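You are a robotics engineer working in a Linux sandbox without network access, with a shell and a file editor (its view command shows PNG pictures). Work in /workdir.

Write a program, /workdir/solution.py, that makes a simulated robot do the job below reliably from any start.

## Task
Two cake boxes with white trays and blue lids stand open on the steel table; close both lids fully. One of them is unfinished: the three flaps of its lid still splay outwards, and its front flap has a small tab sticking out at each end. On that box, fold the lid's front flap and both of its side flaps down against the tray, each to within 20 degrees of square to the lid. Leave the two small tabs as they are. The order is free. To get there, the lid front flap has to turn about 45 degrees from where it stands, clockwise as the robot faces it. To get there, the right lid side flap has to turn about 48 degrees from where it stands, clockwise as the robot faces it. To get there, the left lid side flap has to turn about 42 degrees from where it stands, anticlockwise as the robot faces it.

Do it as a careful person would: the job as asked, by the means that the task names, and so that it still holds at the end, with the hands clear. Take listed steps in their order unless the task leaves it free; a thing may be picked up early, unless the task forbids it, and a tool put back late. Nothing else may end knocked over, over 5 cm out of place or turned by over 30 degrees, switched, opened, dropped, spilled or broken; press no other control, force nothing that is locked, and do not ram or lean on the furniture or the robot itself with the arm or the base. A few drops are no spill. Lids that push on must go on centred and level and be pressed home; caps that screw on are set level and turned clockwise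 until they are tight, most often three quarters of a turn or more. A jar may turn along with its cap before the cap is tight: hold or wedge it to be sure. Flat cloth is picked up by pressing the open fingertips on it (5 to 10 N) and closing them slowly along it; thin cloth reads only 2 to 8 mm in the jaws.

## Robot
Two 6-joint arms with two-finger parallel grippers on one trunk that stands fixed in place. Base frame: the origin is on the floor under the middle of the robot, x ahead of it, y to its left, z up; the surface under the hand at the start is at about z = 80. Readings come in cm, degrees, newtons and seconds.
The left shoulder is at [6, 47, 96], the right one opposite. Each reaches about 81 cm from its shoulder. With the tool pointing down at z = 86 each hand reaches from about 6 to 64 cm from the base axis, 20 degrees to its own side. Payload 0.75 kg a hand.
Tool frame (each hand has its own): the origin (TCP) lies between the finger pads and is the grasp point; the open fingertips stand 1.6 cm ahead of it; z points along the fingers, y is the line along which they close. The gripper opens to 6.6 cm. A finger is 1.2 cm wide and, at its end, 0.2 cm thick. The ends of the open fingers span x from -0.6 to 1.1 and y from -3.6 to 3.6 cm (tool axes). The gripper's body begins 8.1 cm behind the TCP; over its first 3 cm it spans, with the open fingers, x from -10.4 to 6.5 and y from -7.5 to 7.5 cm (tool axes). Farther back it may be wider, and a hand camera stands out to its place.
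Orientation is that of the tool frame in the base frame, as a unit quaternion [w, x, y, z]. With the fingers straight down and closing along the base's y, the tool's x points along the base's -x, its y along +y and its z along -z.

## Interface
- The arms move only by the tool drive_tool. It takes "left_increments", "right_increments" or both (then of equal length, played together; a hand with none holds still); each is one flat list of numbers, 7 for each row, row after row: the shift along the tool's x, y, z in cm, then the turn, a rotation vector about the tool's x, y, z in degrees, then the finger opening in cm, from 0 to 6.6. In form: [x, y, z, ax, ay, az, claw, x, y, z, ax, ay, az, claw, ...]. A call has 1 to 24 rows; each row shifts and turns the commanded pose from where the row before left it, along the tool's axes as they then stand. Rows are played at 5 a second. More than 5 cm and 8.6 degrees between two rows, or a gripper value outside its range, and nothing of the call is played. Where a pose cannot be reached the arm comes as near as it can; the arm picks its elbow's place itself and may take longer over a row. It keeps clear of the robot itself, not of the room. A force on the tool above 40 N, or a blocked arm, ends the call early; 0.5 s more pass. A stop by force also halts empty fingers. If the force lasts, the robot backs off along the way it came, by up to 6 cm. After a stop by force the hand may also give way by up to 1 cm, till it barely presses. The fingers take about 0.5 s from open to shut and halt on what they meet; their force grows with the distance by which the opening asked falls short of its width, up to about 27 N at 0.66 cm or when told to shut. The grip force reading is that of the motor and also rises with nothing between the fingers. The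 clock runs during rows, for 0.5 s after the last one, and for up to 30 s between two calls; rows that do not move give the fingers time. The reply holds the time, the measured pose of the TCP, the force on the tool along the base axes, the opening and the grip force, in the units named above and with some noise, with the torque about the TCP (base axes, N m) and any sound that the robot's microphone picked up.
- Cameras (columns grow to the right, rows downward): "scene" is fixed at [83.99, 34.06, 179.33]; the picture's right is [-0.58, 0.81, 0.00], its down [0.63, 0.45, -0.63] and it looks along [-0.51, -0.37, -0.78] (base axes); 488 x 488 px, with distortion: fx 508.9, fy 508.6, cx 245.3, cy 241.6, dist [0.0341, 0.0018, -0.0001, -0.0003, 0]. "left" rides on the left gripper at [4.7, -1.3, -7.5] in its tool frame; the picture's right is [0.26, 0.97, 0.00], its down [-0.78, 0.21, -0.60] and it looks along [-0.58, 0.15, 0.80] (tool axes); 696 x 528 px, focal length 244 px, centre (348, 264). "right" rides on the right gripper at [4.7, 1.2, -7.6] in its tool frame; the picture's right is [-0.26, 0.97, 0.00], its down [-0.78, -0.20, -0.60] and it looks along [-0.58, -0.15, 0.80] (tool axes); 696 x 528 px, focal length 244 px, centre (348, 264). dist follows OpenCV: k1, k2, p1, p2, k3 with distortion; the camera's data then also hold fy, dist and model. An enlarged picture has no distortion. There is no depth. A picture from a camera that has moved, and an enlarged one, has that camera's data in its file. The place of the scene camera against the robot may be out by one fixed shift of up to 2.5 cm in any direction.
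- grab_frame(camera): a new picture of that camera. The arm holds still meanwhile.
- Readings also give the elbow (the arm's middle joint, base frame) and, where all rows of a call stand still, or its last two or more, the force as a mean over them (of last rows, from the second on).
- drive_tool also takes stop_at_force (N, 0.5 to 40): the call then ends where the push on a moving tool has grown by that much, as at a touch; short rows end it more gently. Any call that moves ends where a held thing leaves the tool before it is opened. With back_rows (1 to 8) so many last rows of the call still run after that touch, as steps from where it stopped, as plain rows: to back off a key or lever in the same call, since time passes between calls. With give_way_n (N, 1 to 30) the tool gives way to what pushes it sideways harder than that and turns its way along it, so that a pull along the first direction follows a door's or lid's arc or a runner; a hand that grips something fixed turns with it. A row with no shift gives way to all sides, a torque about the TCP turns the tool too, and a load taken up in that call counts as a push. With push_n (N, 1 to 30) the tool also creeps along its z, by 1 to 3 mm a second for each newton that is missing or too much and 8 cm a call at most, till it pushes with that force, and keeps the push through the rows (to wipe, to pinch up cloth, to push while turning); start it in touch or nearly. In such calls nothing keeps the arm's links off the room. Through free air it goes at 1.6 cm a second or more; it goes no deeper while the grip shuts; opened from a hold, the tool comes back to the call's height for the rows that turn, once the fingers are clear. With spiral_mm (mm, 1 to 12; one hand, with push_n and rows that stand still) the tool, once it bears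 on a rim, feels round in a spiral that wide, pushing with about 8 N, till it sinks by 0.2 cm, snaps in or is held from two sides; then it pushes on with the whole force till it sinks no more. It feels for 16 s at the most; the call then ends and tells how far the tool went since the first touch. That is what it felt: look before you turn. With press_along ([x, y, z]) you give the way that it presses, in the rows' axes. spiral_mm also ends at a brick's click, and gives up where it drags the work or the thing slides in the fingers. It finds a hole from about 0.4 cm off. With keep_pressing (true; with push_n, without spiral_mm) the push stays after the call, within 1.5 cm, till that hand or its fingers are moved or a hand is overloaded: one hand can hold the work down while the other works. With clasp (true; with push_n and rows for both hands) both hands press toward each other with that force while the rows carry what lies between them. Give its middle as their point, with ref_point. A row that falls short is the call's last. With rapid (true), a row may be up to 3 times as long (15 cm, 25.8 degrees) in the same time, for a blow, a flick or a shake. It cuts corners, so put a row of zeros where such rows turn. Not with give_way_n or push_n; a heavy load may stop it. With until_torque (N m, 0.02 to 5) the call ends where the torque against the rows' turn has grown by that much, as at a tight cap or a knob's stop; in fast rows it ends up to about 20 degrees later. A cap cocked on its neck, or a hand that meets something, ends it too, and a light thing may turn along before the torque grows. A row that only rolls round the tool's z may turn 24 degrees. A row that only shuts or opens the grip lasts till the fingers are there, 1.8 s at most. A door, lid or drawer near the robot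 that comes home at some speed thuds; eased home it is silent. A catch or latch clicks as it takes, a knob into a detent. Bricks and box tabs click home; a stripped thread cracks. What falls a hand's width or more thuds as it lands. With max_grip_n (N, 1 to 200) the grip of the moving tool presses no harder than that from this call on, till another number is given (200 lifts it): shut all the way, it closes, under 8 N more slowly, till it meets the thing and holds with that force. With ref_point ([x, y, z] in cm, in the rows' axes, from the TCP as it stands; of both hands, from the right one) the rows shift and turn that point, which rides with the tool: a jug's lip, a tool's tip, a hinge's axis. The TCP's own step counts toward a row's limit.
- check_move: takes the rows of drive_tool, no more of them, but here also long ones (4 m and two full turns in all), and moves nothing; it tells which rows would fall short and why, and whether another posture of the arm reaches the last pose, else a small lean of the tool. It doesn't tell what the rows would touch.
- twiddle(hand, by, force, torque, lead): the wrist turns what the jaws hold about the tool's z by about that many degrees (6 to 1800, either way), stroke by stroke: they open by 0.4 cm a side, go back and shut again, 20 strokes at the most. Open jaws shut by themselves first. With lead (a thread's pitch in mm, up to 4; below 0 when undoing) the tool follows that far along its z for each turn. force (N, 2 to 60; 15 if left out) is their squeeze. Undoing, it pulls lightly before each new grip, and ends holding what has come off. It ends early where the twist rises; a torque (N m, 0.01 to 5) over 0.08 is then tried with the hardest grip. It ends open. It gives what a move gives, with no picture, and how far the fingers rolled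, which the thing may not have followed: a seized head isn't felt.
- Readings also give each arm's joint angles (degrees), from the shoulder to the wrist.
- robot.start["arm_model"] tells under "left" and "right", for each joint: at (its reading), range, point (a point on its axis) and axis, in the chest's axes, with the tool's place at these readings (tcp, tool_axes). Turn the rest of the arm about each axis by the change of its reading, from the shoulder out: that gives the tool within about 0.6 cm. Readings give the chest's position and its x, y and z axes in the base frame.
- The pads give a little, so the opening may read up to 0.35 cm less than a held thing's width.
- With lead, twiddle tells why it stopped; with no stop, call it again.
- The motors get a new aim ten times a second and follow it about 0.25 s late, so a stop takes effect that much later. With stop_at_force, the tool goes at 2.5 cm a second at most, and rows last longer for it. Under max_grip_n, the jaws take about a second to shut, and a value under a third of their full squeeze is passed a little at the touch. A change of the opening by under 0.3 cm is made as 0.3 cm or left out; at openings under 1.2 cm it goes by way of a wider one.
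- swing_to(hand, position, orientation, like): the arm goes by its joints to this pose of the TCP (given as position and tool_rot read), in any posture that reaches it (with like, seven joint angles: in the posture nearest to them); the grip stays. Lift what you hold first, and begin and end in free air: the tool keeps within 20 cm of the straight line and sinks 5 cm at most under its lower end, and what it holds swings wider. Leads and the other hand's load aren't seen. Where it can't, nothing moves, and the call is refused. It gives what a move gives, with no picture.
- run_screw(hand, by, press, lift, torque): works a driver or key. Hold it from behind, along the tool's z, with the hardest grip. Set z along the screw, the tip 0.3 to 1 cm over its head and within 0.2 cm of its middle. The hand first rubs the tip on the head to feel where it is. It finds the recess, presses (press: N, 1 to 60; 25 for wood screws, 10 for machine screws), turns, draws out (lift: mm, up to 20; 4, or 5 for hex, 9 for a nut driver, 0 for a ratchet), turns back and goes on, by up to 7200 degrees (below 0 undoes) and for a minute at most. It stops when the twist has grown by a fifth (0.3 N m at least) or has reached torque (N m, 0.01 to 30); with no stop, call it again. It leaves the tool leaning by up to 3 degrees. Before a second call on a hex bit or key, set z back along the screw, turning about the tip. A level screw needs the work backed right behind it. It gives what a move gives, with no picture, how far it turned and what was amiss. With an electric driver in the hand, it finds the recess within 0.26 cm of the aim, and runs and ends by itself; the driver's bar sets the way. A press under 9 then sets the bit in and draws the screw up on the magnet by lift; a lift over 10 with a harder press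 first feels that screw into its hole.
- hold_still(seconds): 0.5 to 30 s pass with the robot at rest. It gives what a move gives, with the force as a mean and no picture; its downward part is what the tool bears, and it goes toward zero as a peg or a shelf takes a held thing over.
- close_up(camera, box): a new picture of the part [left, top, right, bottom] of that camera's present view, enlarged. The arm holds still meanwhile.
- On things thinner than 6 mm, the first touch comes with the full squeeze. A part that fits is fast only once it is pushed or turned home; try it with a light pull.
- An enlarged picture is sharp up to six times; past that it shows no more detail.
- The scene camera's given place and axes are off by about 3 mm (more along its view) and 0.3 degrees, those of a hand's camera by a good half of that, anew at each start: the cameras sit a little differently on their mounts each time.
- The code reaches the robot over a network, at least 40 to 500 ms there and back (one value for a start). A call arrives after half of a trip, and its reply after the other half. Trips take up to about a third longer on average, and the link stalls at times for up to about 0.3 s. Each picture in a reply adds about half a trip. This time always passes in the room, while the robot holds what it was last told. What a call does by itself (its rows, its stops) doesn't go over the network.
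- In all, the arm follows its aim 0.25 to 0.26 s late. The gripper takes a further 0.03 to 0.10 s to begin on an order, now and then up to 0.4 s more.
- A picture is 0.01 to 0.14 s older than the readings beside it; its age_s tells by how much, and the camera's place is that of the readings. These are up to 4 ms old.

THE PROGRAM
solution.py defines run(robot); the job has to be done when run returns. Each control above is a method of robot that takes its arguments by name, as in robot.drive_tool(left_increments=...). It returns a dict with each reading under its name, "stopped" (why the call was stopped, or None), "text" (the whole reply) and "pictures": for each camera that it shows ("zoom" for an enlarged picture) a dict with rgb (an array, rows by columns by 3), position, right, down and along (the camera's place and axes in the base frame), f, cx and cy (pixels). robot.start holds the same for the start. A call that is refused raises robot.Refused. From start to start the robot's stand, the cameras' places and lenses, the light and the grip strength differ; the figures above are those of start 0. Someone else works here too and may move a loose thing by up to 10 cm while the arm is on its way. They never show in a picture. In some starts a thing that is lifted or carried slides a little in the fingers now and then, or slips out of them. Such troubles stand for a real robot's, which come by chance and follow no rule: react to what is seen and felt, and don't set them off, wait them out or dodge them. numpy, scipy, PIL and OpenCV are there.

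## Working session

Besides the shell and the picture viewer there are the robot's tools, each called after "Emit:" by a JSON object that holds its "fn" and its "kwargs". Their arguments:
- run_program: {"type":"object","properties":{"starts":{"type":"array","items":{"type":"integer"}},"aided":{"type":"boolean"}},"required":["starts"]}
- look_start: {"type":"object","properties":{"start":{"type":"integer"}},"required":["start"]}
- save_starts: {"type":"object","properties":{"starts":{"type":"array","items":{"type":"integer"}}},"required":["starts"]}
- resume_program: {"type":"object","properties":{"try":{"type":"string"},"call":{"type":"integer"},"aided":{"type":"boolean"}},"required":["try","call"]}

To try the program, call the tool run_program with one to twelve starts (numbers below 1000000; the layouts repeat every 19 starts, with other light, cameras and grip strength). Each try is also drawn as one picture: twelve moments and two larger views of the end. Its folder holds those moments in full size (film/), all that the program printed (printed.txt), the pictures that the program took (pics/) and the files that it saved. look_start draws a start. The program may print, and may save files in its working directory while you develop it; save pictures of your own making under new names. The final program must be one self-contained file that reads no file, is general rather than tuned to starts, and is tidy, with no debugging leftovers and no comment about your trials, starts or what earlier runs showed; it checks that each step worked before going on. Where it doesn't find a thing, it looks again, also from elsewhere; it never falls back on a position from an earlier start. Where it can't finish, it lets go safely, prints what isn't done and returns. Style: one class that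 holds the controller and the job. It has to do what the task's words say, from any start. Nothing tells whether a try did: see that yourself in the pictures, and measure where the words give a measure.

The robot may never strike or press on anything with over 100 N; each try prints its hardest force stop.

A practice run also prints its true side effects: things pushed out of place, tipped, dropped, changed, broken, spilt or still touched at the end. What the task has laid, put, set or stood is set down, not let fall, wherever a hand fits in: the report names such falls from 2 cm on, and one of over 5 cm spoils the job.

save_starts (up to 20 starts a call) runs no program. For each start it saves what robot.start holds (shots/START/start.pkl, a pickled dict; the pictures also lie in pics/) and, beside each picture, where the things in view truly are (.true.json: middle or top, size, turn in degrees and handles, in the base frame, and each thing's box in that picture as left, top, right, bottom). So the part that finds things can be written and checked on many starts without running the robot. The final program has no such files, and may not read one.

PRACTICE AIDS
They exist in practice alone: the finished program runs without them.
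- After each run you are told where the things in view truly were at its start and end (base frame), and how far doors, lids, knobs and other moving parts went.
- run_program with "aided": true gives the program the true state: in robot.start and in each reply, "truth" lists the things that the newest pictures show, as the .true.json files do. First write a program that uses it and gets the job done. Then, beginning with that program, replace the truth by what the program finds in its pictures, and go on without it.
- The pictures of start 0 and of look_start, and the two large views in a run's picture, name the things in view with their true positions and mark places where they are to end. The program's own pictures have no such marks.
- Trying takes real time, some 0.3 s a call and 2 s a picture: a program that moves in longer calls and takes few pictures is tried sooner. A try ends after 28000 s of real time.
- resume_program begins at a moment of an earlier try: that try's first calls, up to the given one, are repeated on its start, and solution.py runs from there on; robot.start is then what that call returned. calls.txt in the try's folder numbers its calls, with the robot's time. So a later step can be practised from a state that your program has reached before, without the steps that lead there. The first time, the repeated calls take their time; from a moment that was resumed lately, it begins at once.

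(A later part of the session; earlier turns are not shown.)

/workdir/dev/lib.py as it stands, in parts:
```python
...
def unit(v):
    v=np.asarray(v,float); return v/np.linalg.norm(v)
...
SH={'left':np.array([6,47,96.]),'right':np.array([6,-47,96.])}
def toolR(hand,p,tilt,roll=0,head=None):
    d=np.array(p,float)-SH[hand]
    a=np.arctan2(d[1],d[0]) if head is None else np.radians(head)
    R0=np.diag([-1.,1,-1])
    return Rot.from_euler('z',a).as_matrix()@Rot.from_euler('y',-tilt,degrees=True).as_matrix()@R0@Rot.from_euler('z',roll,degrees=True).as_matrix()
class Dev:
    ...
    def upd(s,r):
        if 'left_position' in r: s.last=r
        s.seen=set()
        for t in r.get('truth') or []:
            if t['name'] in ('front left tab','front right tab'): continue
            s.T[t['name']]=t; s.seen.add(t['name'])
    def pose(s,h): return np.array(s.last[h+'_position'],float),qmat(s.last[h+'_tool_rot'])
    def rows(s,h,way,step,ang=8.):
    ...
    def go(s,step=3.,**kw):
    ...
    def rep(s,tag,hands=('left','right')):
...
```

```bash
cd /workdir; cut -c1-220 runs/003_start0/printed.txt | head -44
```

```text
start t=0.0 | l p[ 39.7   47.   113.33] err[0. 0. 0.] a0.0 F[-0.8  0.7 -0.2] | r p[ 29.84 -19.14 113.71] err[0. 0. 0.] a0.0 F[-0.8  0.2  1. ]
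       BL=59.6 L=53.1 F=45.0 R=42.0 Lf=48.0 rt=0.0 lt=0.0 box lid@[50.8, 19.0, 88.0] ax[0.0, 1.0, 0.0] lid@[66.7, -13.0, 88.0] ax[0.0, -1.0, 0.0]
zero t=1.5 | l p[ 39.7   46.98 113.32] err[ 0.   -0.02 -0.01] a0.1 F[3.2 0.6 3.7] | r p[ 29.81 -19.12 113.71] err[-0.03  0.02  0.  ] a0.2 F[-0.8  0.2  0.6]
       BL=59.6 L=53.1 F=45.0 R=42.0 Lf=48.0 rt=0.0 lt=0.0 box lid@[50.8, 19.0, 88.0] ax[0.0, 1.0, 0.0] lid@[66.7, -13.0, 88.0] ax[0.0, -1.0, 0.0]
zero t=2.4 | l p[ 39.7   46.98 113.31] err[ 0.   -0.02 -0.02] a0.1 F[4.5 1.2 3.3] | r p[ 29.81 -19.12 113.71] err[-0.03  0.02  0.  ] a0.2 F[-0.8  0.3  0.7]
       BL=59.6 L=53.1 F=45.0 R=42.0 Lf=48.0 rt=0.0 lt=0.0 box lid@[50.8, 19.0, 88.0] ax[0.0, 1.0, 0.0] lid@[66.7, -13.0, 88.0] ax[0.0, -1.0, 0.0]
zero t=3.4 | l p[ 39.7   46.97 113.3 ] err[ 0.   -0.03 -0.03] a0.1 F[3.3 1.  3.4] | r p[ 29.82 -19.12 113.71] err[-0.02  0.02  0.  ] a0.2 F[-0.5  0.4  0.8]
       BL=59.6 L=53.1 F=45.0 R=42.0 Lf=48.0 rt=0.0 lt=0.0 box lid@[50.8, 19.0, 88.0] ax[0.0, 1.0, 0.0] lid@[66.7, -13.0, 88.0] ax[0.0, -1.0, 0.0]
pre t=6.4 | l p[ 47.62  19.73 112.19] err[0.11 0.65 6.88] a2.2 F[ 5.8 -3.5 -0.3]
       BL=59.6 L=53.1 F=45.0 R=42.0 Lf=48.0 rt=0.0 lt=0.0 box lid@[50.8, 19.0, 88.0] ax[0.0, 1.0, 0.0] lid@[66.7, -13.0, 88.0] ax[0.0, -1.0, 0.0]
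a60 t=7.9 | l p[ 43.14  19.63 110.68] err[0.19 0.55 7.08] a1.4 F[ 15.  -10.2   8.9]
       BL=59.6 L=53.1 F=45.0 R=42.0 Lf=48.0 rt=0.0 lt=0.0 box lid@[50.8, 19.0, 88.0] ax[0.0, 1.0, 0.0] lid@[66.7, -13.0, 88.0] ax[0.0, -1.0, 0.0]
a50 t=9.1 | l p[ 40.77  19.6  108.87] err[0.13 0.51 6.83] a2.0 F[ 18.4 -13.6   9.8]
       BL=59.6 L=53.1 F=45.0 R=42.0 Lf=48.0 rt=0.0 lt=0.0 box lid@[50.8, 19.0, 88.0] ax[0.0, 1.0, 0.0] lid@[66.7, -13.0, 88.0] ax[0.0, -1.0, 0.0]
a40 t=10.2 | l p[ 38.75  19.66 107.04] err[0.12 0.57 6.93] a2.0 F[ 16.1 -13.2   8.3]
       BL=59.6 L=53.1 F=45.0 R=42.0 Lf=48.0 rt=0.0 lt=0.0 box lid@[50.8, 19.0, 88.0] ax[0.0, 1.0, 0.0] lid@[66.7, -13.0, 88.0] ax[0.0, -1.0, 0.0]
a30 t=11.3 | l p[ 37.02  19.55 104.85] err[0.03 0.46 7.  ] a2.2 F[ 15.2 -12.4   5.7]
       BL=59.6 L=53.1 F=45.0 R=42.0 Lf=48.0 rt=0.0 lt=0.0 box lid@[50.8, 19.0, 88.0] ax[0.0, 1.0, 0.0] lid@[66.7, -13.0, 88.0] ax[0.0, -1.0, 0.0]
a20 t=12.5 | l p[ 35.73  19.56 102.41] err[-0.04  0.46  7.06] a2.0 F[ 13.9 -12.4   5.3]
       BL=51.6 L=53.1 F=45.0 R=42.0 Lf=48.0 rt=0.0 lt=0.0 box lid@[51.7, 19.0, 88.0] ax[0.0, 1.0, 0.0] lid@[66.7, -13.0, 88.0] ax[0.0, -1.0, 0.0]
a10 t=13.6 | l p[34.75 19.61 99.79] err[-0.24  0.51  7.12] a2.0 F[ 13.1 -11.8   3.8]
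       BL=42.3 L=53.1 F=45.0 R=42.0 Lf=48.0 rt=0.0 lt=0.0 box lid@[52.5, 19.0, 88.0] ax[0.0, 1.0, 0.0] lid@[66.7, -13.0, 88.0] ax[0.0, -1.0, 0.0]
a5 t=14.6 | l p[34.55 19.59 98.72] err[-0.24  0.49  7.43] a1.9 F[11.5 -9.6  3.8]
       BL=38.8 L=53.1 F=45.0 R=42.0 Lf=48.0 rt=0.0 lt=0.0 box lid@[52.9, 19.0, 88.0] ax[-0.01, 1.0, 0.0] lid@[66.7, -13.0, 88.0] ax[0.0, -1.0, 0.0]
a2 t=15.6 | l p[34.43 19.65 97.98] err[-0.29  0.55  7.53] a1.8 F[10.1 -8.8  5.4]
       BL=34.9 L=53.1 F=45.0 R=42.0 Lf=48.0 rt=0.0 lt=0.0 box lid@[53.0, 19.0, 88.0] ax[-0.01, 1.0, 0.0] lid@[66.7, -13.0, 88.0] ax[0.0, -1.0, 0.0]
a0 t=16.6 | l p[34.42 19.65 97.66] err[-0.28  0.55  7.77] a1.6 F[ 8.5 -8.2  6.5]
       BL=31.5 L=53.1 F=45.0 R=42.0 Lf=48.0 rt=0.0 lt=0.0 box lid@[53.0, 19.0, 88.0] ax[-0.01, 1.0, 0.0] lid@[66.7, -13.0, 88.0] ax[0.0, -1.0, 0.0]
press t=17.9 | l p[34.45 19.61 97.37] err[-0.25  0.51  7.98] a1.4 F[ 6.5 -6.4  6.2]
       BL=29.0 L=53.1 F=45.0 R=42.0 Lf=48.0 rt=0.0 lt=0.0 box lid@[53.1, 19.0, 88.0] ax[-0.01, 1.0, 0.0] lid@[66.7, -13.0, 88.0] ax[0.0, -1.0, 0.0]
up t=19.4 | l p[ 34.57  19.52 106.53] err[-0.13  0.42  6.64] a2.4 F[-1.1  2.4 -8.4]
       BL=28.8 L=53.1 F=45.0 R=42.0 Lf=48.0 rt=0.0 lt=0.0 box lid@[53.1, 19.0, 88.0] ax[-0.01, 1.0, 0.0] lid@[66.7, -13.0, 88.0] ax[0.0, -1.0, 0.0]
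wait t=23.3 | l p[ 34.56  19.5  106.78] err[-0.14  0.4   6.89] a2.1 F[ 0.  -0.1 -6.8]
       BL=28.8 L=53.1 F=45.0 R=42.0 Lf=48.0 rt=0.0 lt=0.0 box lid@[53.1, 19.0, 88.0] ax[-0.01, 1.0, 0.0] lid@[66.7, -13.0, 88.0] ax[0.0, -1.0, 0.0]
pre t=26.7 | r p[ 56.6  -16.32 101.4 ] err[ 0.1   0.09 -0.89] a1.4 F[16.9 10.7  6.1]
       BL=28.8 L=53.1 F=45.0 R=42.0 Lf=48.0 rt=0.0 lt=0.0 box lid@[53.1, 19.0, 88.0] ax[-0.01, 1.0, 0.0] lid@[66.7, -13.0, 88.0] ax[0.0, -1.0, 0.0]
a40 t=28.0 | r p[ 54.17 -16.51  98.22] err[ 0.21 -0.08 -1.68] a2.1 F[21.4 12.7  3.3]
       BL=28.8 L=54.8 F=45.0 R=42.0 Lf=48.0 rt=0.0 lt=0.0 box lid@[53.1, 19.0, 88.0] ax[-0.01, 1.0, 0.0] lid@[66.7, -13.0, 88.0] ax[0.0, -1.0, 0.0]
a30 t=29.1 | r p[ 52.53 -16.55  95.99] err[ 0.2  -0.11 -1.66] a2.0 F[19.8 11.   0.8]
       BL=28.8 L=64.8 F=45.0 R=42.0 Lf=48.0 rt=0.0 lt=0.0 box lid@[53.1, 19.0, 88.0] ax[-0.01, 1.0, 0.0] lid@[66.7, -13.0, 88.0] ax[0.0, -1.0, 0.0]
a20 t=30.3 | r p[ 51.19 -16.43  93.44] err[ 0.08  0.02 -1.7 ] a1.8 F[18.7 11.8 -1.4]
       BL=28.8 L=76.9 F=45.0 R=42.0 Lf=48.0 rt=0.0 lt=0.0 box lid@[53.1, 19.0, 88.0] ax[-0.01, 1.0, 0.0] lid@[66.7, -13.0, 88.0] ax[0.0, -1.0, 0.0]
a10 t=31.4 | r p[ 50.4  -16.47  91.61] err[ 0.06 -0.02 -0.85] a1.3 F[12.3  7.7  0.8]
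       BL=28.8 L=89.5 F=45.0 R=42.0 Lf=48.0 rt=0.0 lt=0.0 box lid@[53.1, 19.0, 88.0] ax[-0.01, 1.0, 0.0] lid@[66.7, -13.0, 88.0] ax[0.0, -1.0, 0.0]
```

View /workdir/runs/003_start0/film.png

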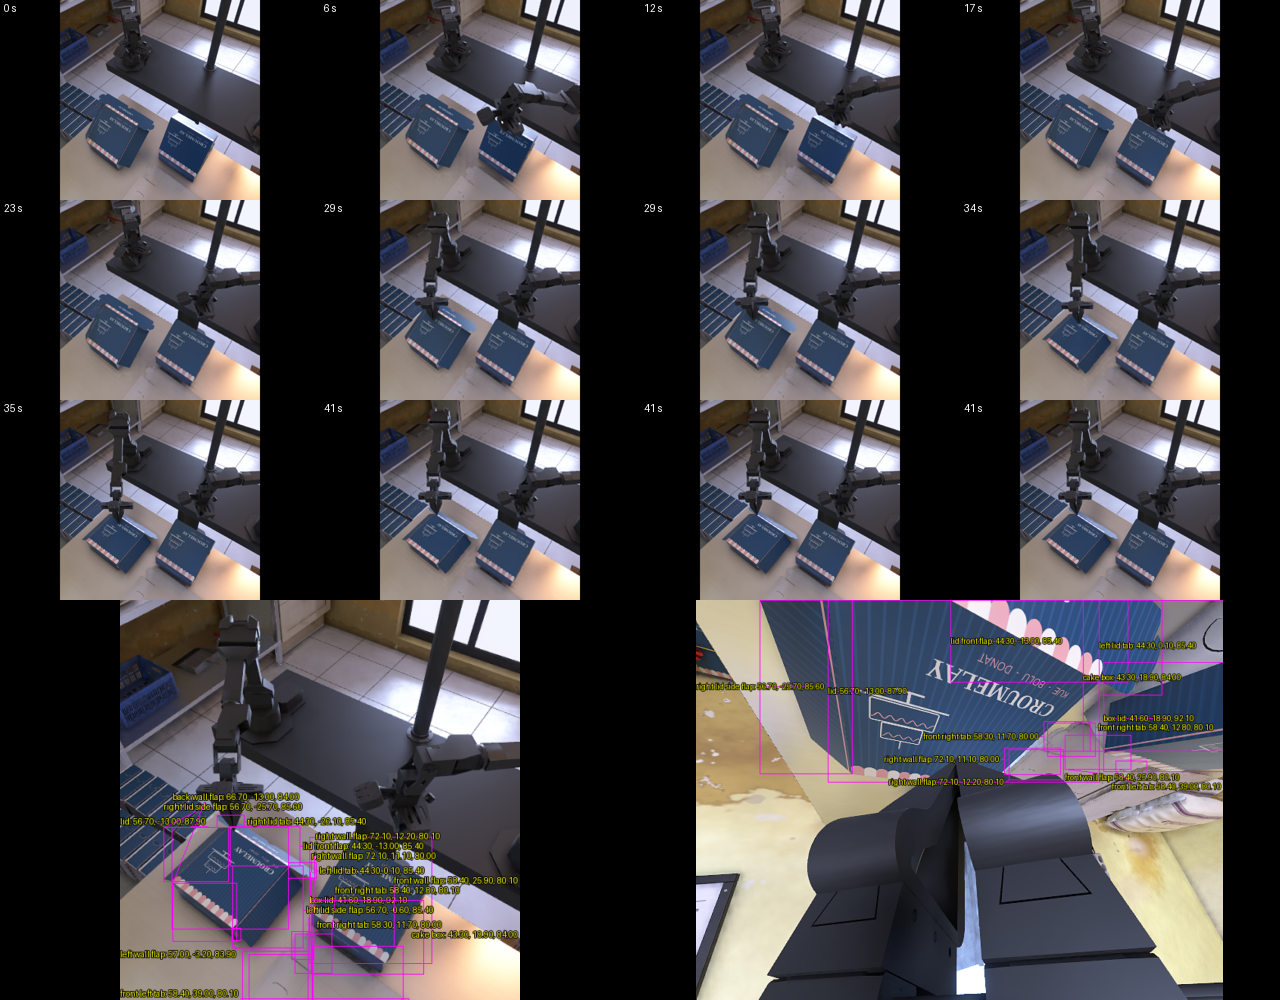

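```bash
cd /workdir; python3 - <<'E'
s=open('dev/lib.py').read()
s=s.replace("""        s.seen=set()
""","""        s.seen=set()
        for l in r.get('text','').split('\\n'):
            if not (l.startswith(('t:','left_','right_','chest','left joints allow','right joints allow'))): print('   TXT',l)
""")
s+='''
    def settle(s,h,p,R,tol=0.25,n=4):
        for i in range(n):
            q,Q=s.pose(h); e=p-q
            if np.linalg.norm(e)<tol: break
            s.go(**{h:[(s.cmd[h][0]+e,R)]},step=1.0)
def tcp(hand,tip,tilt,roll=0,head=None):
    tip=np.array(tip,float)
    R=toolR(hand,tip,tilt,roll,head); return tip-1.6*R[:,2],R
def onlid(h,r,a,off,dy=0):
    a=np.radians(a)
    return h+np.array([-r*np.cos(a)+off*np.sin(a),dy,r*np.sin(a)+off*np.cos(a)])
'''
open('dev/lib.py','w').write(s)
E
cat > dev/e2.py <<'E'
def run(robot):
    d=Dev(robot)
    d.grip={'left':0.,'right':0.}
    d.rep('start')
    hu=np.array(d.T['lid']['pivot'])
    def track(h,tip,tilt,tag,**k):
        p,R=tcp(h,tip,tilt,**k)
        off=d.cmd[h][0]-d.pose(h)[0]
        d.go(**{h:[(p+off,R)]},step=1.5); d.rep(tag,[h])
        print('      tip',d.pose(h)[0]+1.6*d.pose(h)[1][:,2])
    # right flap
    track('right',[54,-31,96],30,'pre')
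    track('right',[54,-31,84],30,'pre')
    track('right',[54,-31,84],30,'pre')
    for y in (-29,-28,-27,-26,-25,-24.5,-24,-23.5,-23):
        track('right',[54,y,84],30,f'y{y}')
    robot.grab_frame(camera='right')
    track('right',[54,-30,84],30,'back')
    d.upd(robot.hold_still(seconds=3)); d.rep('wait',['right'])
    track('right',[54,-30,96],30,'up')
    track('right',[39,-13,96],30,'front')
    track('right',[39,-13,84],30,'front')
    track('right',[39,-13,84],30,'front')
    for x in (41,42,43,44,45,45.5,46,46.5,47):
        track('right',[x,-13,84],30,f'x{x}')
    robot.grab_frame(camera='right')
    track('right',[39,-13,84],30,'back')
    d.upd(robot.hold_still(seconds=3)); d.rep('wait',['right'])
    track('right',[35,-13,100],30,'back')
    robot.grab_frame(camera='scene')
    r=robot.check_move(left_increments=[0,0,-20,0,0,0,0,-10,0,0,0,0,0,0]); print(r)
E
cat dev/lib.py dev/e2.py > solution.py
```

```text
(no output)
```

Emit:
{"fn": "resume_program", "kwargs": {"try": "runs/003_start0", "call": 29, "aided": true}}

```text
start 0: the program ran to its end; ended at 92 s after 34 calls; force stops 0; side effects: half box was pushed out of place; picture: runs/004_start0/film.png
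truly, at the start (base frame, cm): box lid middle [43.0, 19.0, 97.5], turned to 59.6 degrees (shut 0.0, open 110.0); lid middle [58.6, -13.0, 93.8], turned to 53.1 degrees (shut 90.0, open 0.0); lid front flap middle [47.2, -13.0, 99.1], turned to 45.0 degrees (shut 90.0, open 0.0); right lid side flap middle [57.2, -25.7, 92.0], turned to 42.0 degrees (shut 90.0, open 0.0); left lid side flap middle [57.1, -0.6, 91.8], turned to 48.0 degrees (shut 90.0, open 0.0); right lid tab middle [47.1, -26.1, 99.1], turned to 0.0 degrees (shut 90.0, open 0.0); left lid tab middle [47.1, 0.1, 99.1], turned to 0.0 degrees (shut 90.0, open 0.0); front wall flap middle [47.2, -13.0, 83.9], turned to 90.0 degrees (shut 90.0, open 0.0); front right tab middle [50.6, -22.7, 83.9], turned to 90.0 degrees (shut 90.0, open 0.0); front left tab middle [58.3, 39.9, 80.1], turned to 0.0 degrees (shut 90.0, open 0.0); front left tab middle [58.4, 39.0, 80.1], turned to 0.0 degrees (shut 90.0, open 0.0); front right tab middle [61.7, 51.1, 80.5], turned to -0.0 degrees (shut 90.0, open 0.0); front right tab middle [61.5, 50.9, 80.1], turned to 0.0 degrees (shut 90.0, open 0.0); front right tab middle [61.4, 50.6, 80.1], turned to 0.0 degrees (shut 90.0, open 0.0); front right tab middle [61.7, 50.0, 80.0], turned to 0.0 degrees (shut 90.0, open 0.0); right wall flap middle [57.0, -22.8, 83.9], turned to 90.0 degrees (shut 90.0, open 0.0)
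truly, at the end (base frame, cm): box lid middle [41.6, 18.9, 92.1], turned to 28.8 degrees (shut 0.0, open 110.0); lid middle [60.0, -8.7, 87.9], turned to 89.5 degrees (shut 90.0, open 0.0); lid front flap middle [47.8, -8.9, 85.3], turned to 48.6 degrees (shut 90.0, open 0.0); right lid side flap middle [60.2, -21.1, 85.4], turned to 47.5 degrees (shut 90.0, open 0.0); left lid side flap middle [59.8, 3.7, 85.4], turned to 48.1 degrees (shut 90.0, open 0.0); right lid tab middle [48.0, -21.9, 85.2], turned to 0.0 degrees (shut 90.0, open 0.0); cake box middle [43.3, 18.9, 84.0], turned -90.0 degrees; left lid tab middle [47.6, 4.2, 85.2], turned to 0.0 degrees (shut 90.0, open 0.0); left wall flap middle [60.1, 1.1, 83.9], turned to 90.0 degrees (shut 90.0, open 0.0); front right tab middle [58.4, 12.8, 80.1], turned to 0.0 degrees (shut 90.0, open 0.0); front wall flap middle [58.4, 25.9, 80.1], turned to 0.0 degrees (shut 90.0, open 0.0); front right tab middle [58.3, 11.7, 80.0], turned to 0.0 degrees (shut 90.0, open 0.0); back wall flap middle [70.0, -8.5, 84.0], turned to 90.8 degrees (shut 90.0, open 0.0); front left tab middle [58.4, 39.0, 80.1], turned to 0.0 degrees (shut 90.0, open 0.0); front left tab middle [58.3, 39.9, 80.1], turned to 0.0 degrees (shut 90.0, open 0.0)
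truly, parts that move: box lid turns from 0 (shut) to 110 (open) degrees: 59.6 at the start, 28.8 to 59.6 on the way, 28.8 at the end; lid turns from 90 (shut) to 0 (open) degrees: 53.1 at the start, 53.1 to 89.5 on the way, 89.5 at the end; lid front flap turns from 90 (shut) to 0 (open) degrees: 45 at the start, 45 to 48.6 on the way, 48.6 at the end; right lid side flap turns from 90 (shut) to 0 (open) degrees: 42 at the start, 42 to 47.5 on the way, 47.5 at the end; left lid side flap turns from 90 (shut) to 0 (open) degrees: 48 at the start, 48 to 48.1 on the way, 48.1 at the end; right lid tab turns from 90 (shut) to 0 (open) degrees: 0 at the start, 0 to 0 on the way, 0 at the end; left lid tab turns from 90 (shut) to 0 (open) degrees: 0 at the start, 0 to 0 on the way, 0 at the end; front wall flap turns from 90 (shut) to 0 (open) degrees: 90 at the start, 0 to 90.1 on the way, 0 at the end
ves': 'turns', 'axis': [0.02, -1.0, 0.0], 'pivot': [50.1, -8.8, 87.9], 'now': 48.6, 'shut_open': [90.0, 0.0]}, {'name': 'right lid side flap', 'centre': [60.2, -21.1, 85.4], 'handles': [[60.3, -22.9, 83.4]], 'moves': 'turns', 'axis': [1.0, 0.02, 0.01], 'pivot': [60.2, -18.8, 87.9], 'now': 47.5, 'shut_open': [90.0, 0.0]}, {'name': 'left lid side flap', 'centre': [59.8, 3.7, 85.4], 'handles': [[59.8, 5.5, 83.4]], 'moves': 'turns', 'axis': [-1.0, -0.02, -0.01], 'pivot': [59.9, 1.4, 87.9], 'now': 48.1, 'shut_open': [90.0, 0.0]}, {'name': 'right lid tab', 'centre': [48.0, -21.9, 85.2], 'handles': [[48.1, -24.9, 85.3]], 'moves': 'turns', 'axis': [0.66, 0.01, 0.75], 'pivot': [48.0, -18.8, 85.3], 'now': 0.0, 'shut_open': [90.0, 0.0]}, {'name': 'cake box', 'centre': [43.3, 18.9, 84.0], 'size': [19.7, 19.7, 8.0], 'yaw': -90.0, 'tilt': 0, 'foot_top_z': [80.0, 88.0]}, {'name': 'left lid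 tab', 'centre': [47.6, 4.2, 85.2], 'handles': [[47.6, 7.2, 85.3]], 'moves': 'turns', 'axis': [-0.66, -0.01, -0.75], 'pivot': [47.7, 1.1, 85.3], 'now': 0.0, 'shut_open': [90.0, 0.0]}, {'name': 'left wall flap', 'centre': [60.1, 1.1, 83.9], 'handles': [[60.1, 1.1, 87.0]], 'moves': 'turns', 'axis': [1.0, 0.02, 0.0], 'pivot': [60.1, 1.1, 80.0], 'now': 90.0, 'shut_open': [90.0, 0.0]}, {'name': 'front right tab', 'centre': [58.4, 12.8, 80.1], 'handles': [[58.4, 9.3, 80.1]], 'moves': 'turns', 'axis': [-1.0, 0.0, 0.0], 'pivot': [58.4, 16.2, 80.1], 'now': 0.0, 'shut_open': [90.0, 0.0]}, {'name': 'front wall flap', 'centre': [58.4, 25.9, 80.1], 'handles': [[55.3, 25.9, 80.1]], 'moves': 'turns', 'axis': [0.0, 1.0, 0.0], 'pivot': [62.3, 25.9, 80.1], 'now': 0.0, 'shut_open': [90.0, 0.0]}, {'name': 'front right tab', 'centre': [58.3, 11.7, 80.0], 'handles': [[58.3, 8.3, 80.0]], 'moves': 'turns', 'axis': [-1.0, 0.0, 0.0], 'pivot': [58.4, 15.2, 80.0], 'now': 0.0, 'shut_open': [90.0, 0.0]}, {'name': 'back wall flap', 'centre': [70.0, -8.5, 84.0], 'handles': [[70.0, -8.5, 87.2]], 'moves': 'turns', 'axis': [0.02, -1.0, 0.0], 'pivot': [70.1, -8.5, 80.0], 'now': 90.8, 'shut_open': [90.0, 0.0]}, {'name': 'front left tab', 'centre': [58.4, 39.0, 80.1], 'handles': [[58.4, 42.5, 80.1]], 'moves': 'turns', 'axis': [1.0, 0.0, 0.0], 'pivot': [58.4, 35.6, 80.1], 'now': 0.0, 'shut_open': [90.0, 0.0]}, {'name': 'front left tab', 'centre': [58.3, 39.9, 80.1], 'handles': [[58.3, 43.3, 80.1]], 'moves': 'turns', 'axis': [1.0, 0.0, 0.0], 'pivot': [58.4, 36.4, 80.1], 'now': 0.0, 'shut_open': [90.0, 0.0]}], 'pictures': {}}
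```

```bash
cd /workdir; cut -c1-330 runs/004_start0/printed.txt | sed 's/box lid@[^l]*//'
```

```text
start t=40.9 | l p[ 34.58  19.49 107.18] err[0. 0. 0.] a0.0 F[ 3.9 -3.2 -0.6] | r p[ 50.04 -16.43  97.82] err[0. 0. 0.] a0.0 F[ 4.5  3.5 -5.9]
       BL=28.8 L=89.5 F=45.0 R=42.0 Lf=48.0 rt=0.0 lt=0.0 lid@[66.7, -13.0, 88.0] ax[0.0, -1.0, 0.0]
pre t=43.8 | r p[ 53.57 -30.96  97.73] err[0.33 0.29 0.34] a1.1 F[18.7  6.4  0.7]
       BL=28.8 L=89.5 F=45.0 R=42.0 Lf=48.0 rt=0.0 lt=0.0 lid@[66.7, -13.0, 88.0] ax[0.0, -1.0, 0.0]
      tip [ 54.32 -30.68  96.35]
pre t=46.4 | r p[ 53.65 -31.06  87.42] err[0.74 0.49 2.38] a2.5 F[3.5 1.3 7.3]
       BL=28.8 L=89.5 F=45.0 R=42.0 Lf=48.0 rt=0.0 lt=0.0 lid@[66.7, -13.0, 88.0] ax[0.0, -1.0, 0.0]
      tip [ 54.45 -30.76  86.07]
pre t=47.5 | r p[ 53.28 -31.15  85.33] err[0.78 0.59 2.32] a2.6 F[3.2 1.9 7.3]
       BL=28.8 L=89.5 F=45.0 R=42.0 Lf=48.0 rt=0.0 lt=0.0 lid@[66.7, -13.0, 88.0] ax[0.0, -1.0, 0.0]
      tip [ 54.08 -30.85  83.98]
y-29 t=48.7 | r p[ 52.82 -29.66  84.91] err[0.35 0.21 1.85] a2.2 F[-15.7  -6.7   1.5]
       BL=28.8 L=89.5 F=45.0 R=42.0 Lf=48.0 rt=0.0 lt=0.0 lid@[66.7, -13.0, 88.0] ax[0.0, -1.0, 0.0]
      tip [ 53.6  -29.34  83.55]
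y-28 t=49.8 | r p[ 53.23 -28.29  85.44] err[0.32 0.21 1.9 ] a2.3 F[-14.7  -7.4   0.9]
       BL=28.8 L=89.5 F=45.0 R=42.0 Lf=48.0 rt=0.0 lt=0.0 lid@[66.7, -13.0, 88.0] ax[0.0, -1.0, 0.0]
      tip [ 54.02 -27.96  84.09]
y-27 t=50.8 | r p[ 53.31 -27.38  85.47] err[0.37 0.14 1.99] a2.2 F[-12.2  -5.9   3.3]
       BL=28.8 L=89.5 F=45.0 R=42.2 Lf=48.0 rt=0.0 lt=0.0 lid@[66.7, -12.6, 88.0] ax[0.0, -1.0, 0.0]
      tip [ 54.08 -27.03  84.11]
y-26 t=51.7 | r p[ 53.4  -26.3   85.34] err[0.5  0.16 1.94] a2.2 F[-13.6  -7.5   2.1]
       BL=28.8 L=89.5 F=45.0 R=43.8 Lf=48.0 rt=0.0 lt=0.0 lid@[66.8, -11.7, 88.0] ax[-0.01, -1.0, 0.0]
      tip [ 54.17 -25.94  83.98]
y-25 t=52.7 | r p[ 53.21 -25.37  85.41] err[0.44 0.13 1.96] a2.3 F[-14.3  -8.1   0.7]
       BL=28.8 L=89.5 F=45.0 R=44.3 Lf=48.0 rt=0.0 lt=0.0 lid@[66.9, -11.1, 88.0] ax[-0.02, -1.0, 0.0]
      tip [ 53.98 -25.    84.06]
y-24.5 t=53.7 | r p[ 53.32 -24.87  85.43] err[0.48 0.1  2.01] a2.3 F[-14.8  -7.3   1.4]
       BL=28.8 L=89.5 F=45.0 R=45.0 Lf=48.0 rt=0.0 lt=0.0 lid@[66.9, -10.7, 88.0] ax[-0.02, -1.0, 0.0]
      tip [ 54.09 -24.49  84.08]
y-24 t=54.6 | r p[ 53.25 -24.41  85.45] err[0.45 0.03 2.07] a2.3 F[-15.   -7.6   2.4]
       BL=28.8 L=89.5 F=45.0 R=45.4 Lf=48.0 rt=0.0 lt=0.0 lid@[67.0, -10.4, 88.0] ax[-0.03, -1.0, 0.0]
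      tip [ 54.01 -24.03  84.1 ]
y-23.5 t=55.5 | r p[ 53.33 -23.8   85.37] err[0.5  0.08 2.06] a2.1 F[-13.4  -6.9   4. ]
       BL=28.8 L=89.5 F=45.0 R=46.9 Lf=48.0 rt=0.0 lt=0.0 lid@[67.1, -10.0, 88.0] ax[-0.04, -1.0, 0.0]
      tip [ 54.08 -23.41  84.01]
y-23 t=56.5 | r p[ 53.25 -23.41  85.37] err[0.47 0.03 2.04] a2.2 F[-14.2  -8.2   1.8]
       BL=28.8 L=89.5 F=45.0 R=47.5 Lf=48.0 rt=0.0 lt=0.0 lid@[67.2, -9.8, 88.0] ax[-0.04, -1.0, 0.0]
      tip [ 54.   -23.02  84.01]
back t=58.6 | r p[ 53.1  -29.68  83.61] err[0.32 0.62 0.27] a1.3 F[16.6  6.2 -5.9]
       BL=28.8 L=89.5 F=45.0 R=47.5 Lf=48.0 rt=0.0 lt=0.0 lid@[67.2, -9.8, 88.0] ax[-0.04, -1.0, 0.0]
      tip [ 53.84 -29.38  82.22]
wait t=62.3 | r p[ 53.09 -29.91  83.57] err[0.31 0.39 0.23] a1.0 F[14.4  4.8 -5.8]
       BL=28.8 L=89.5 F=45.0 R=47.5 Lf=48.0 rt=0.0 lt=0.0 lid@[67.2, -9.8, 88.0] ax[-0.04, -1.0, 0.0]
up t=65.1 | r p[ 52.88 -30.57  96.97] err[-0.05  0.08 -0.19] a1.1 F[  1.    0.7 -10.4]
       BL=28.8 L=89.5 F=45.0 R=47.5 Lf=48.0 rt=0.0 lt=0.0 lid@[67.2, -9.8, 88.0] ax[-0.04, -1.0, 0.0]
      tip [ 53.63 -30.28  95.59]
front t=68.8 | r p[ 38.59 -13.98  98.09] err[ 0.09 -0.32  0.52] a0.7 F[ 3.7  2.7 -4.3]
       BL=28.8 L=89.5 F=45.0 R=47.5 Lf=48.0 rt=0.0 lt=0.0 lid@[67.2, -9.8, 88.0] ax[-0.04, -1.0, 0.0]
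      tip [ 39.16 -13.4   96.71]
front t=71.4 | r p[ 39.05 -13.05  87.14] err[0.7  0.2  2.27] a2.7 F[2.6 2.2 7. ]
       BL=28.8 L=89.5 F=45.0 R=47.5 Lf=48.0 rt=0.0 lt=0.0 lid@[67.2, -9.8, 88.0] ax[-0.04, -1.0, 0.0]
      tip [ 39.66 -12.43  85.79]
front t=72.5 | r p[ 38.5  -13.39  85.43] err[0.76 0.39 2.31] a2.8 F[2.9 1.6 7. ]
       BL=28.8 L=89.5 F=45.0 R=47.5 Lf=48.0 rt=0.0 lt=0.0 lid@[67.2, -9.8, 88.0] ax[-0.04, -1.0, 0.0]
      tip [ 39.1  -12.77  84.08]
x41 t=73.7 | r p[ 39.9  -13.7   85.06] err[0.23 0.24 1.99] a2.3 F[-10.6 -10.5   1.9]
       BL=28.8 L=89.5 F=45.0 R=47.5 Lf=48.0 rt=0.0 lt=0.0 lid@[67.2, -9.8, 88.0] ax[-0.04, -1.0, 0.0]
      tip [ 40.52 -13.11  83.71]
x42 t=74.9 | r p[ 41.5  -13.62  85.34] err[0.31 0.17 1.94] a2.3 F[-10.9 -10.6   1.3]
       BL=28.8 L=89.5 F=45.0 R=47.5 Lf=48.0 rt=0.0 lt=0.0 lid@[67.2, -9.8, 88.0] ax[-0.04, -1.0, 0.0]
      tip [ 42.12 -13.03  83.99]
x43 t=75.9 | r p[ 42.28 -13.54  85.41] err[0.18 0.18 1.97] a2.5 F[-12.9 -10.    1.6]
       BL=28.8 L=89.5 F=45.0 R=47.5 Lf=48.0 rt=0.0 lt=0.0 lid@[67.2, -9.8, 88.0] ax[-0.04, -1.0, 0.0]
      tip [ 42.91 -12.96  84.06]
x44 t=76.8 | r p[ 43.41 -13.55  85.46] err[0.19 0.16 2.04] a2.3 F[-10.6  -8.9   4.4]
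       BL=28.8 L=89.5 F=45.2 R=47.5 Lf=48.0 rt=0.0 lt=0.0 lid@[67.4, -9.6, 88.0] ax[-0.04, -1.0, 0.0]
      tip [ 44.04 -12.98  84.11]
x45 t=77.8 | r p[ 44.45 -13.4   85.37] err[0.24 0.28 2.03] a2.6 F[-12.6  -9.8   2.1]
       BL=28.8 L=89.5 F=46.5 R=47.5 Lf=48.0 rt=0.0 lt=0.0 lid@[68.4, -9.3, 88.0] ax[-0.03, -1.0, 0.0]
      tip [ 45.1  -12.83  84.02]
x45.5 t=78.9 | r p[ 44.95 -13.58  85.4 ] err[0.3  0.23 2.04] a2.3 F[-13.3 -10.2   1.1]
       BL=28.8 L=89.5 F=46.8 R=47.5 Lf=48.0 rt=0.0 lt=0.0 lid@[68.8, -9.0, 88.0] ax[-0.01, -1.0, 0.0]
      tip [ 45.59 -13.02  84.05]
x46 t=79.9 | r p[ 45.26 -13.54  85.39] err[0.17 0.2  2.04] a2.2 F[-13.3  -9.2   2.5]
       BL=28.8 L=89.5 F=47.0 R=47.5 Lf=48.1 rt=0.0 lt=0.0 lid@[69.0, -8.9, 88.0] ax[0.0, -1.0, 0.0]
      tip [ 45.9  -12.98  84.03]
x46.5 t=81.0 | r p[ 45.97 -13.41  85.42] err[0.25 0.31 2.08] a2.4 F[-12.9  -9.6   2.2]
       BL=28.8 L=89.5 F=47.6 R=47.5 Lf=48.1 rt=0.0 lt=0.0 lid@[69.7, -8.7, 88.0] ax[0.0, -1.0, 0.0]
      tip [ 46.62 -12.86  84.07]
x47 t=82.1 | r p[ 46.39 -13.52  85.4 ] err[0.26 0.3  2.09] a2.2 F[-13.  -10.5   1.6]
       BL=28.8 L=89.5 F=48.5 R=47.5 Lf=48.1 rt=0.0 lt=0.0 lid@[70.0, -8.5, 88.0] ax[0.01, -1.0, 0.0]
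      tip [ 47.04 -12.97  84.05]
back t=84.4 | r p[ 38.73 -13.91  83.88] err[ 0.54 -0.04  0.59] a0.5 F[12.7 10.5 -5.9]
       BL=28.8 L=89.5 F=48.6 R=47.5 Lf=48.1 rt=0.0 lt=0.0 lid@[70.0, -8.5, 88.0] ax[0.02, -1.0, 0.0]
      tip [ 39.29 -13.33  82.5 ]
wait t=88.1 | r p[ 38.61 -13.94  83.9 ] err[ 0.42 -0.07  0.61] a0.6 F[10.3  9.  -5.8]
       BL=28.8 L=89.5 F=48.6 R=47.5 Lf=48.1 rt=0.0 lt=0.0 lid@[70.0, -8.5, 88.0] ax[0.02, -1.0, 0.0]
back t=91.3 | r p[ 34.04 -13.98 100.95] err[-0.02 -0.44  0.17] a0.5 F[  1.7   0.2 -10. ]
       BL=28.8 L=89.5 F=48.6 R=47.5 Lf=48.1 rt=0.0 lt=0.0 lid@[70.0, -8.5, 88.0] ax[0.02, -1.0, 0.0]
      tip [ 34.57 -13.38  99.57]
{'stopped': None, 'text': 'left hand would fall short: row 1, 2 (row 1: joint 5 at its end (1 is at the shoulder); short by 4.9 cm and 0.0 degrees; no clear posture reaches the last pose from here)', 'left hand would fall short': 'row 1, 2 (row 1: joint 5 at its end (1 is at the shoulder); short by 4.9 cm and 0.0 degrees; no cle
```

View /workdir/runs/004_start0/film.png

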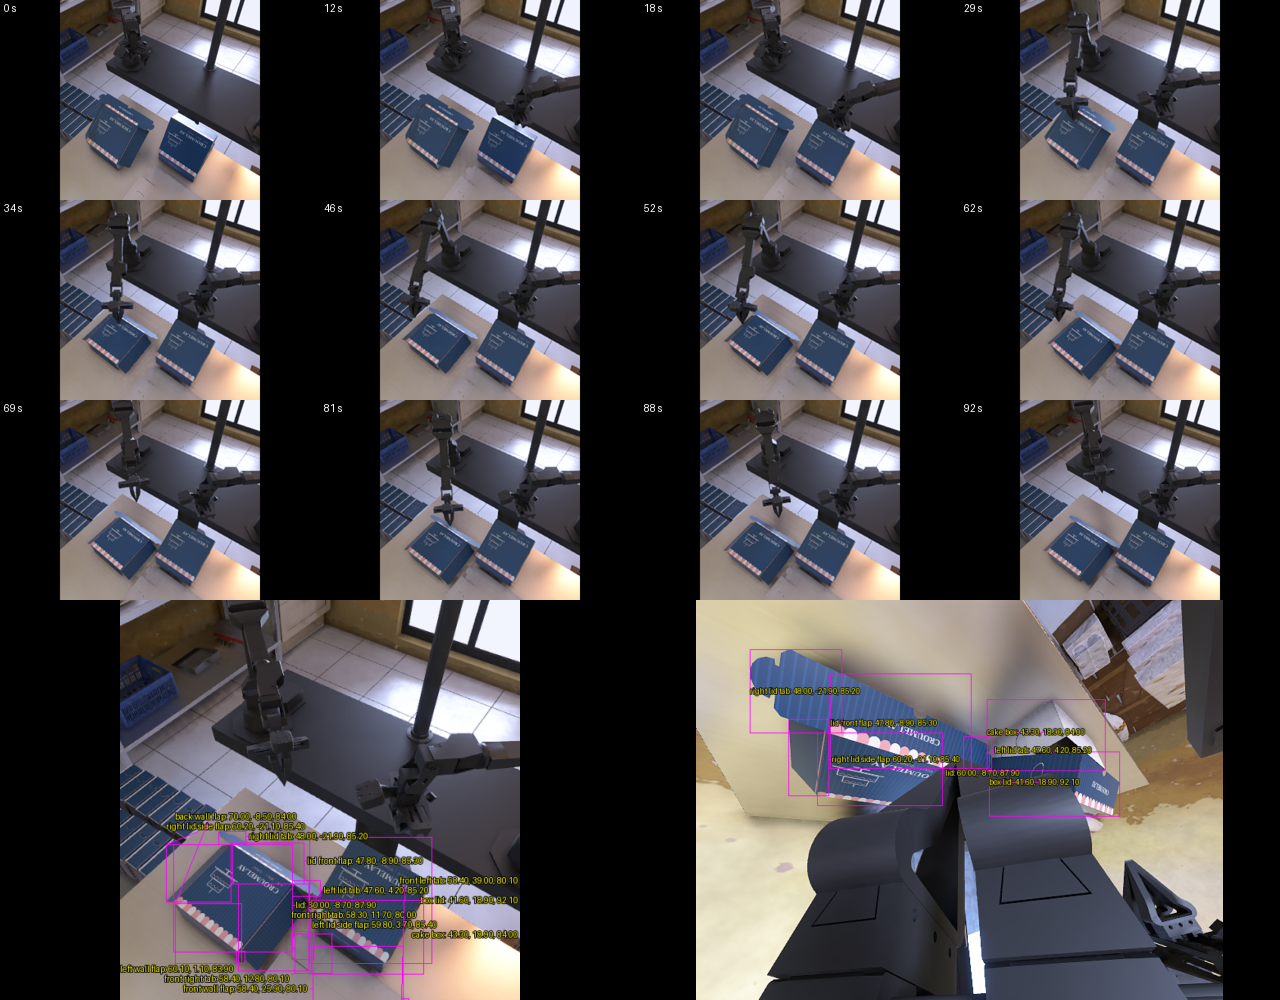

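```bash
cd /workdir; cat >> dev/lib.py <<'E'
class Kin:
    def __init__(s,start,hand):
        m=start['arm_model'][hand]; c=np.array(start['chest position']); A=np.array(start['chest axes']).T
        s.idx=[i for i,a in enumerate(m['axis']) if np.linalg.norm(a)>0.5]
        s.at=np.radians(np.array(m['at'])[s.idx]); s.lim=np.radians(np.array(m['range'])[s.idx])
        s.pt=c+np.array(m['point'])[s.idx]@A.T; s.ax=np.array([unit(A@np.array(m['axis'][i])) for i in s.idx])
        s.p=c+A@np.array(m['tcp']); s.R=Rot.from_matrix(A@np.array(m['tool_axes']).T).as_matrix()
    def fk(s,q):
        R=np.eye(3); t=np.zeros(3); P=[];X=[]
        for a,p,d in zip(s.ax,s.pt,q-s.at):
            P.append(R@p+t); X.append(R@a)
            Q=Rot.from_rotvec(a*d).as_matrix()
            t=t+R@(p-Q@p); R=R@Q
        return R@s.p+t,R@s.R,np.array(P),np.array(X)
    def ik(s,p,R,q):
        q=q.copy()
        for i in range(40):
            a,A,P,X=s.fk(q)
            e=np.r_[p-a,20*Rot.from_matrix(R@A.T).as_rotvec()]
            if np.abs(e).max()<1e-3: break
            J=np.c_[np.cross(X,a-P),20*X].T
            dq=np.linalg.solve(J.T@J+0.3*np.eye(6),J.T@e)
            q=np.clip(q+dq*min(1,0.4/np.abs(dq).max()),s.lim[:,0],s.lim[:,1])
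        return q,np.linalg.norm(e)
E
cat > dev/e3.py <<'E'
import pickle
def run(robot):
    d=Dev(robot)
    d.grip={'left':0.,'right':0.}
    K={h:Kin(robot.start,h) for h in SH}
    rng=np.random.default_rng(0)
    log=[]
    def q(h): return np.radians(np.array(d.last[h+'_joint angles'])[K[h].idx])
    def rec(tag):
        for h in SH:
            qc,e=K[h].ik(*d.cmd[h],q(h)); qm,e2=K[h].ik(*d.pose(h),q(h))
            log.append((tag,h,qc,qm,q(h),d.cmd[h],d.pose(h),d.last[h+'_contact_force']))
            print(tag,h[0],np.degrees(q(h)),'lag',np.degrees(qc-qm),'kin',np.degrees(qm-q(h)),d.pose(h)[0]-d.cmd[h][0])
    rec('start')
    c={'left':np.array([40,48,115.]),'right':np.array([36,-45,112.])}
    d.go(**{h:[tcp(h,c[h],20)] for h in SH}); rec('c')
    c={'left':np.array([52,48,98.]),'right':np.array([50,-45,98.])}
    for i in range(14):
        t={h:c[h]+rng.uniform(-1,1,3)*[8,4,8] for h in SH}; tl=rng.uniform(20,50); ro=rng.uniform(-30,30)
        d.go(**{h:[tcp(h,t[h],tl,ro)] for h in SH}); rec('big')
        if i%4==0: d.upd(robot.hold_still(seconds=2)); rec('wait')
        v={h:unit(rng.normal(size=3))*0.8 for h in SH}
        for k in range(3):
            d.go(**{h:[(d.cmd[h][0]+v[h],None)] for h in SH}); rec('small')
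    pickle.dump(log,open('log.pkl','wb'))
    d.go(left=[tcp('left',[39.7,47,112],0)])
    p,R=tcp('left',[47.6,19,103.8],5)
    r=d.go(left=[(p+[0,0,8],R),(p+[0,0,4],R)]); print(r['text'])
E
cat dev/lib.py dev/e3.py > solution.py
```

```text
(no output)
```

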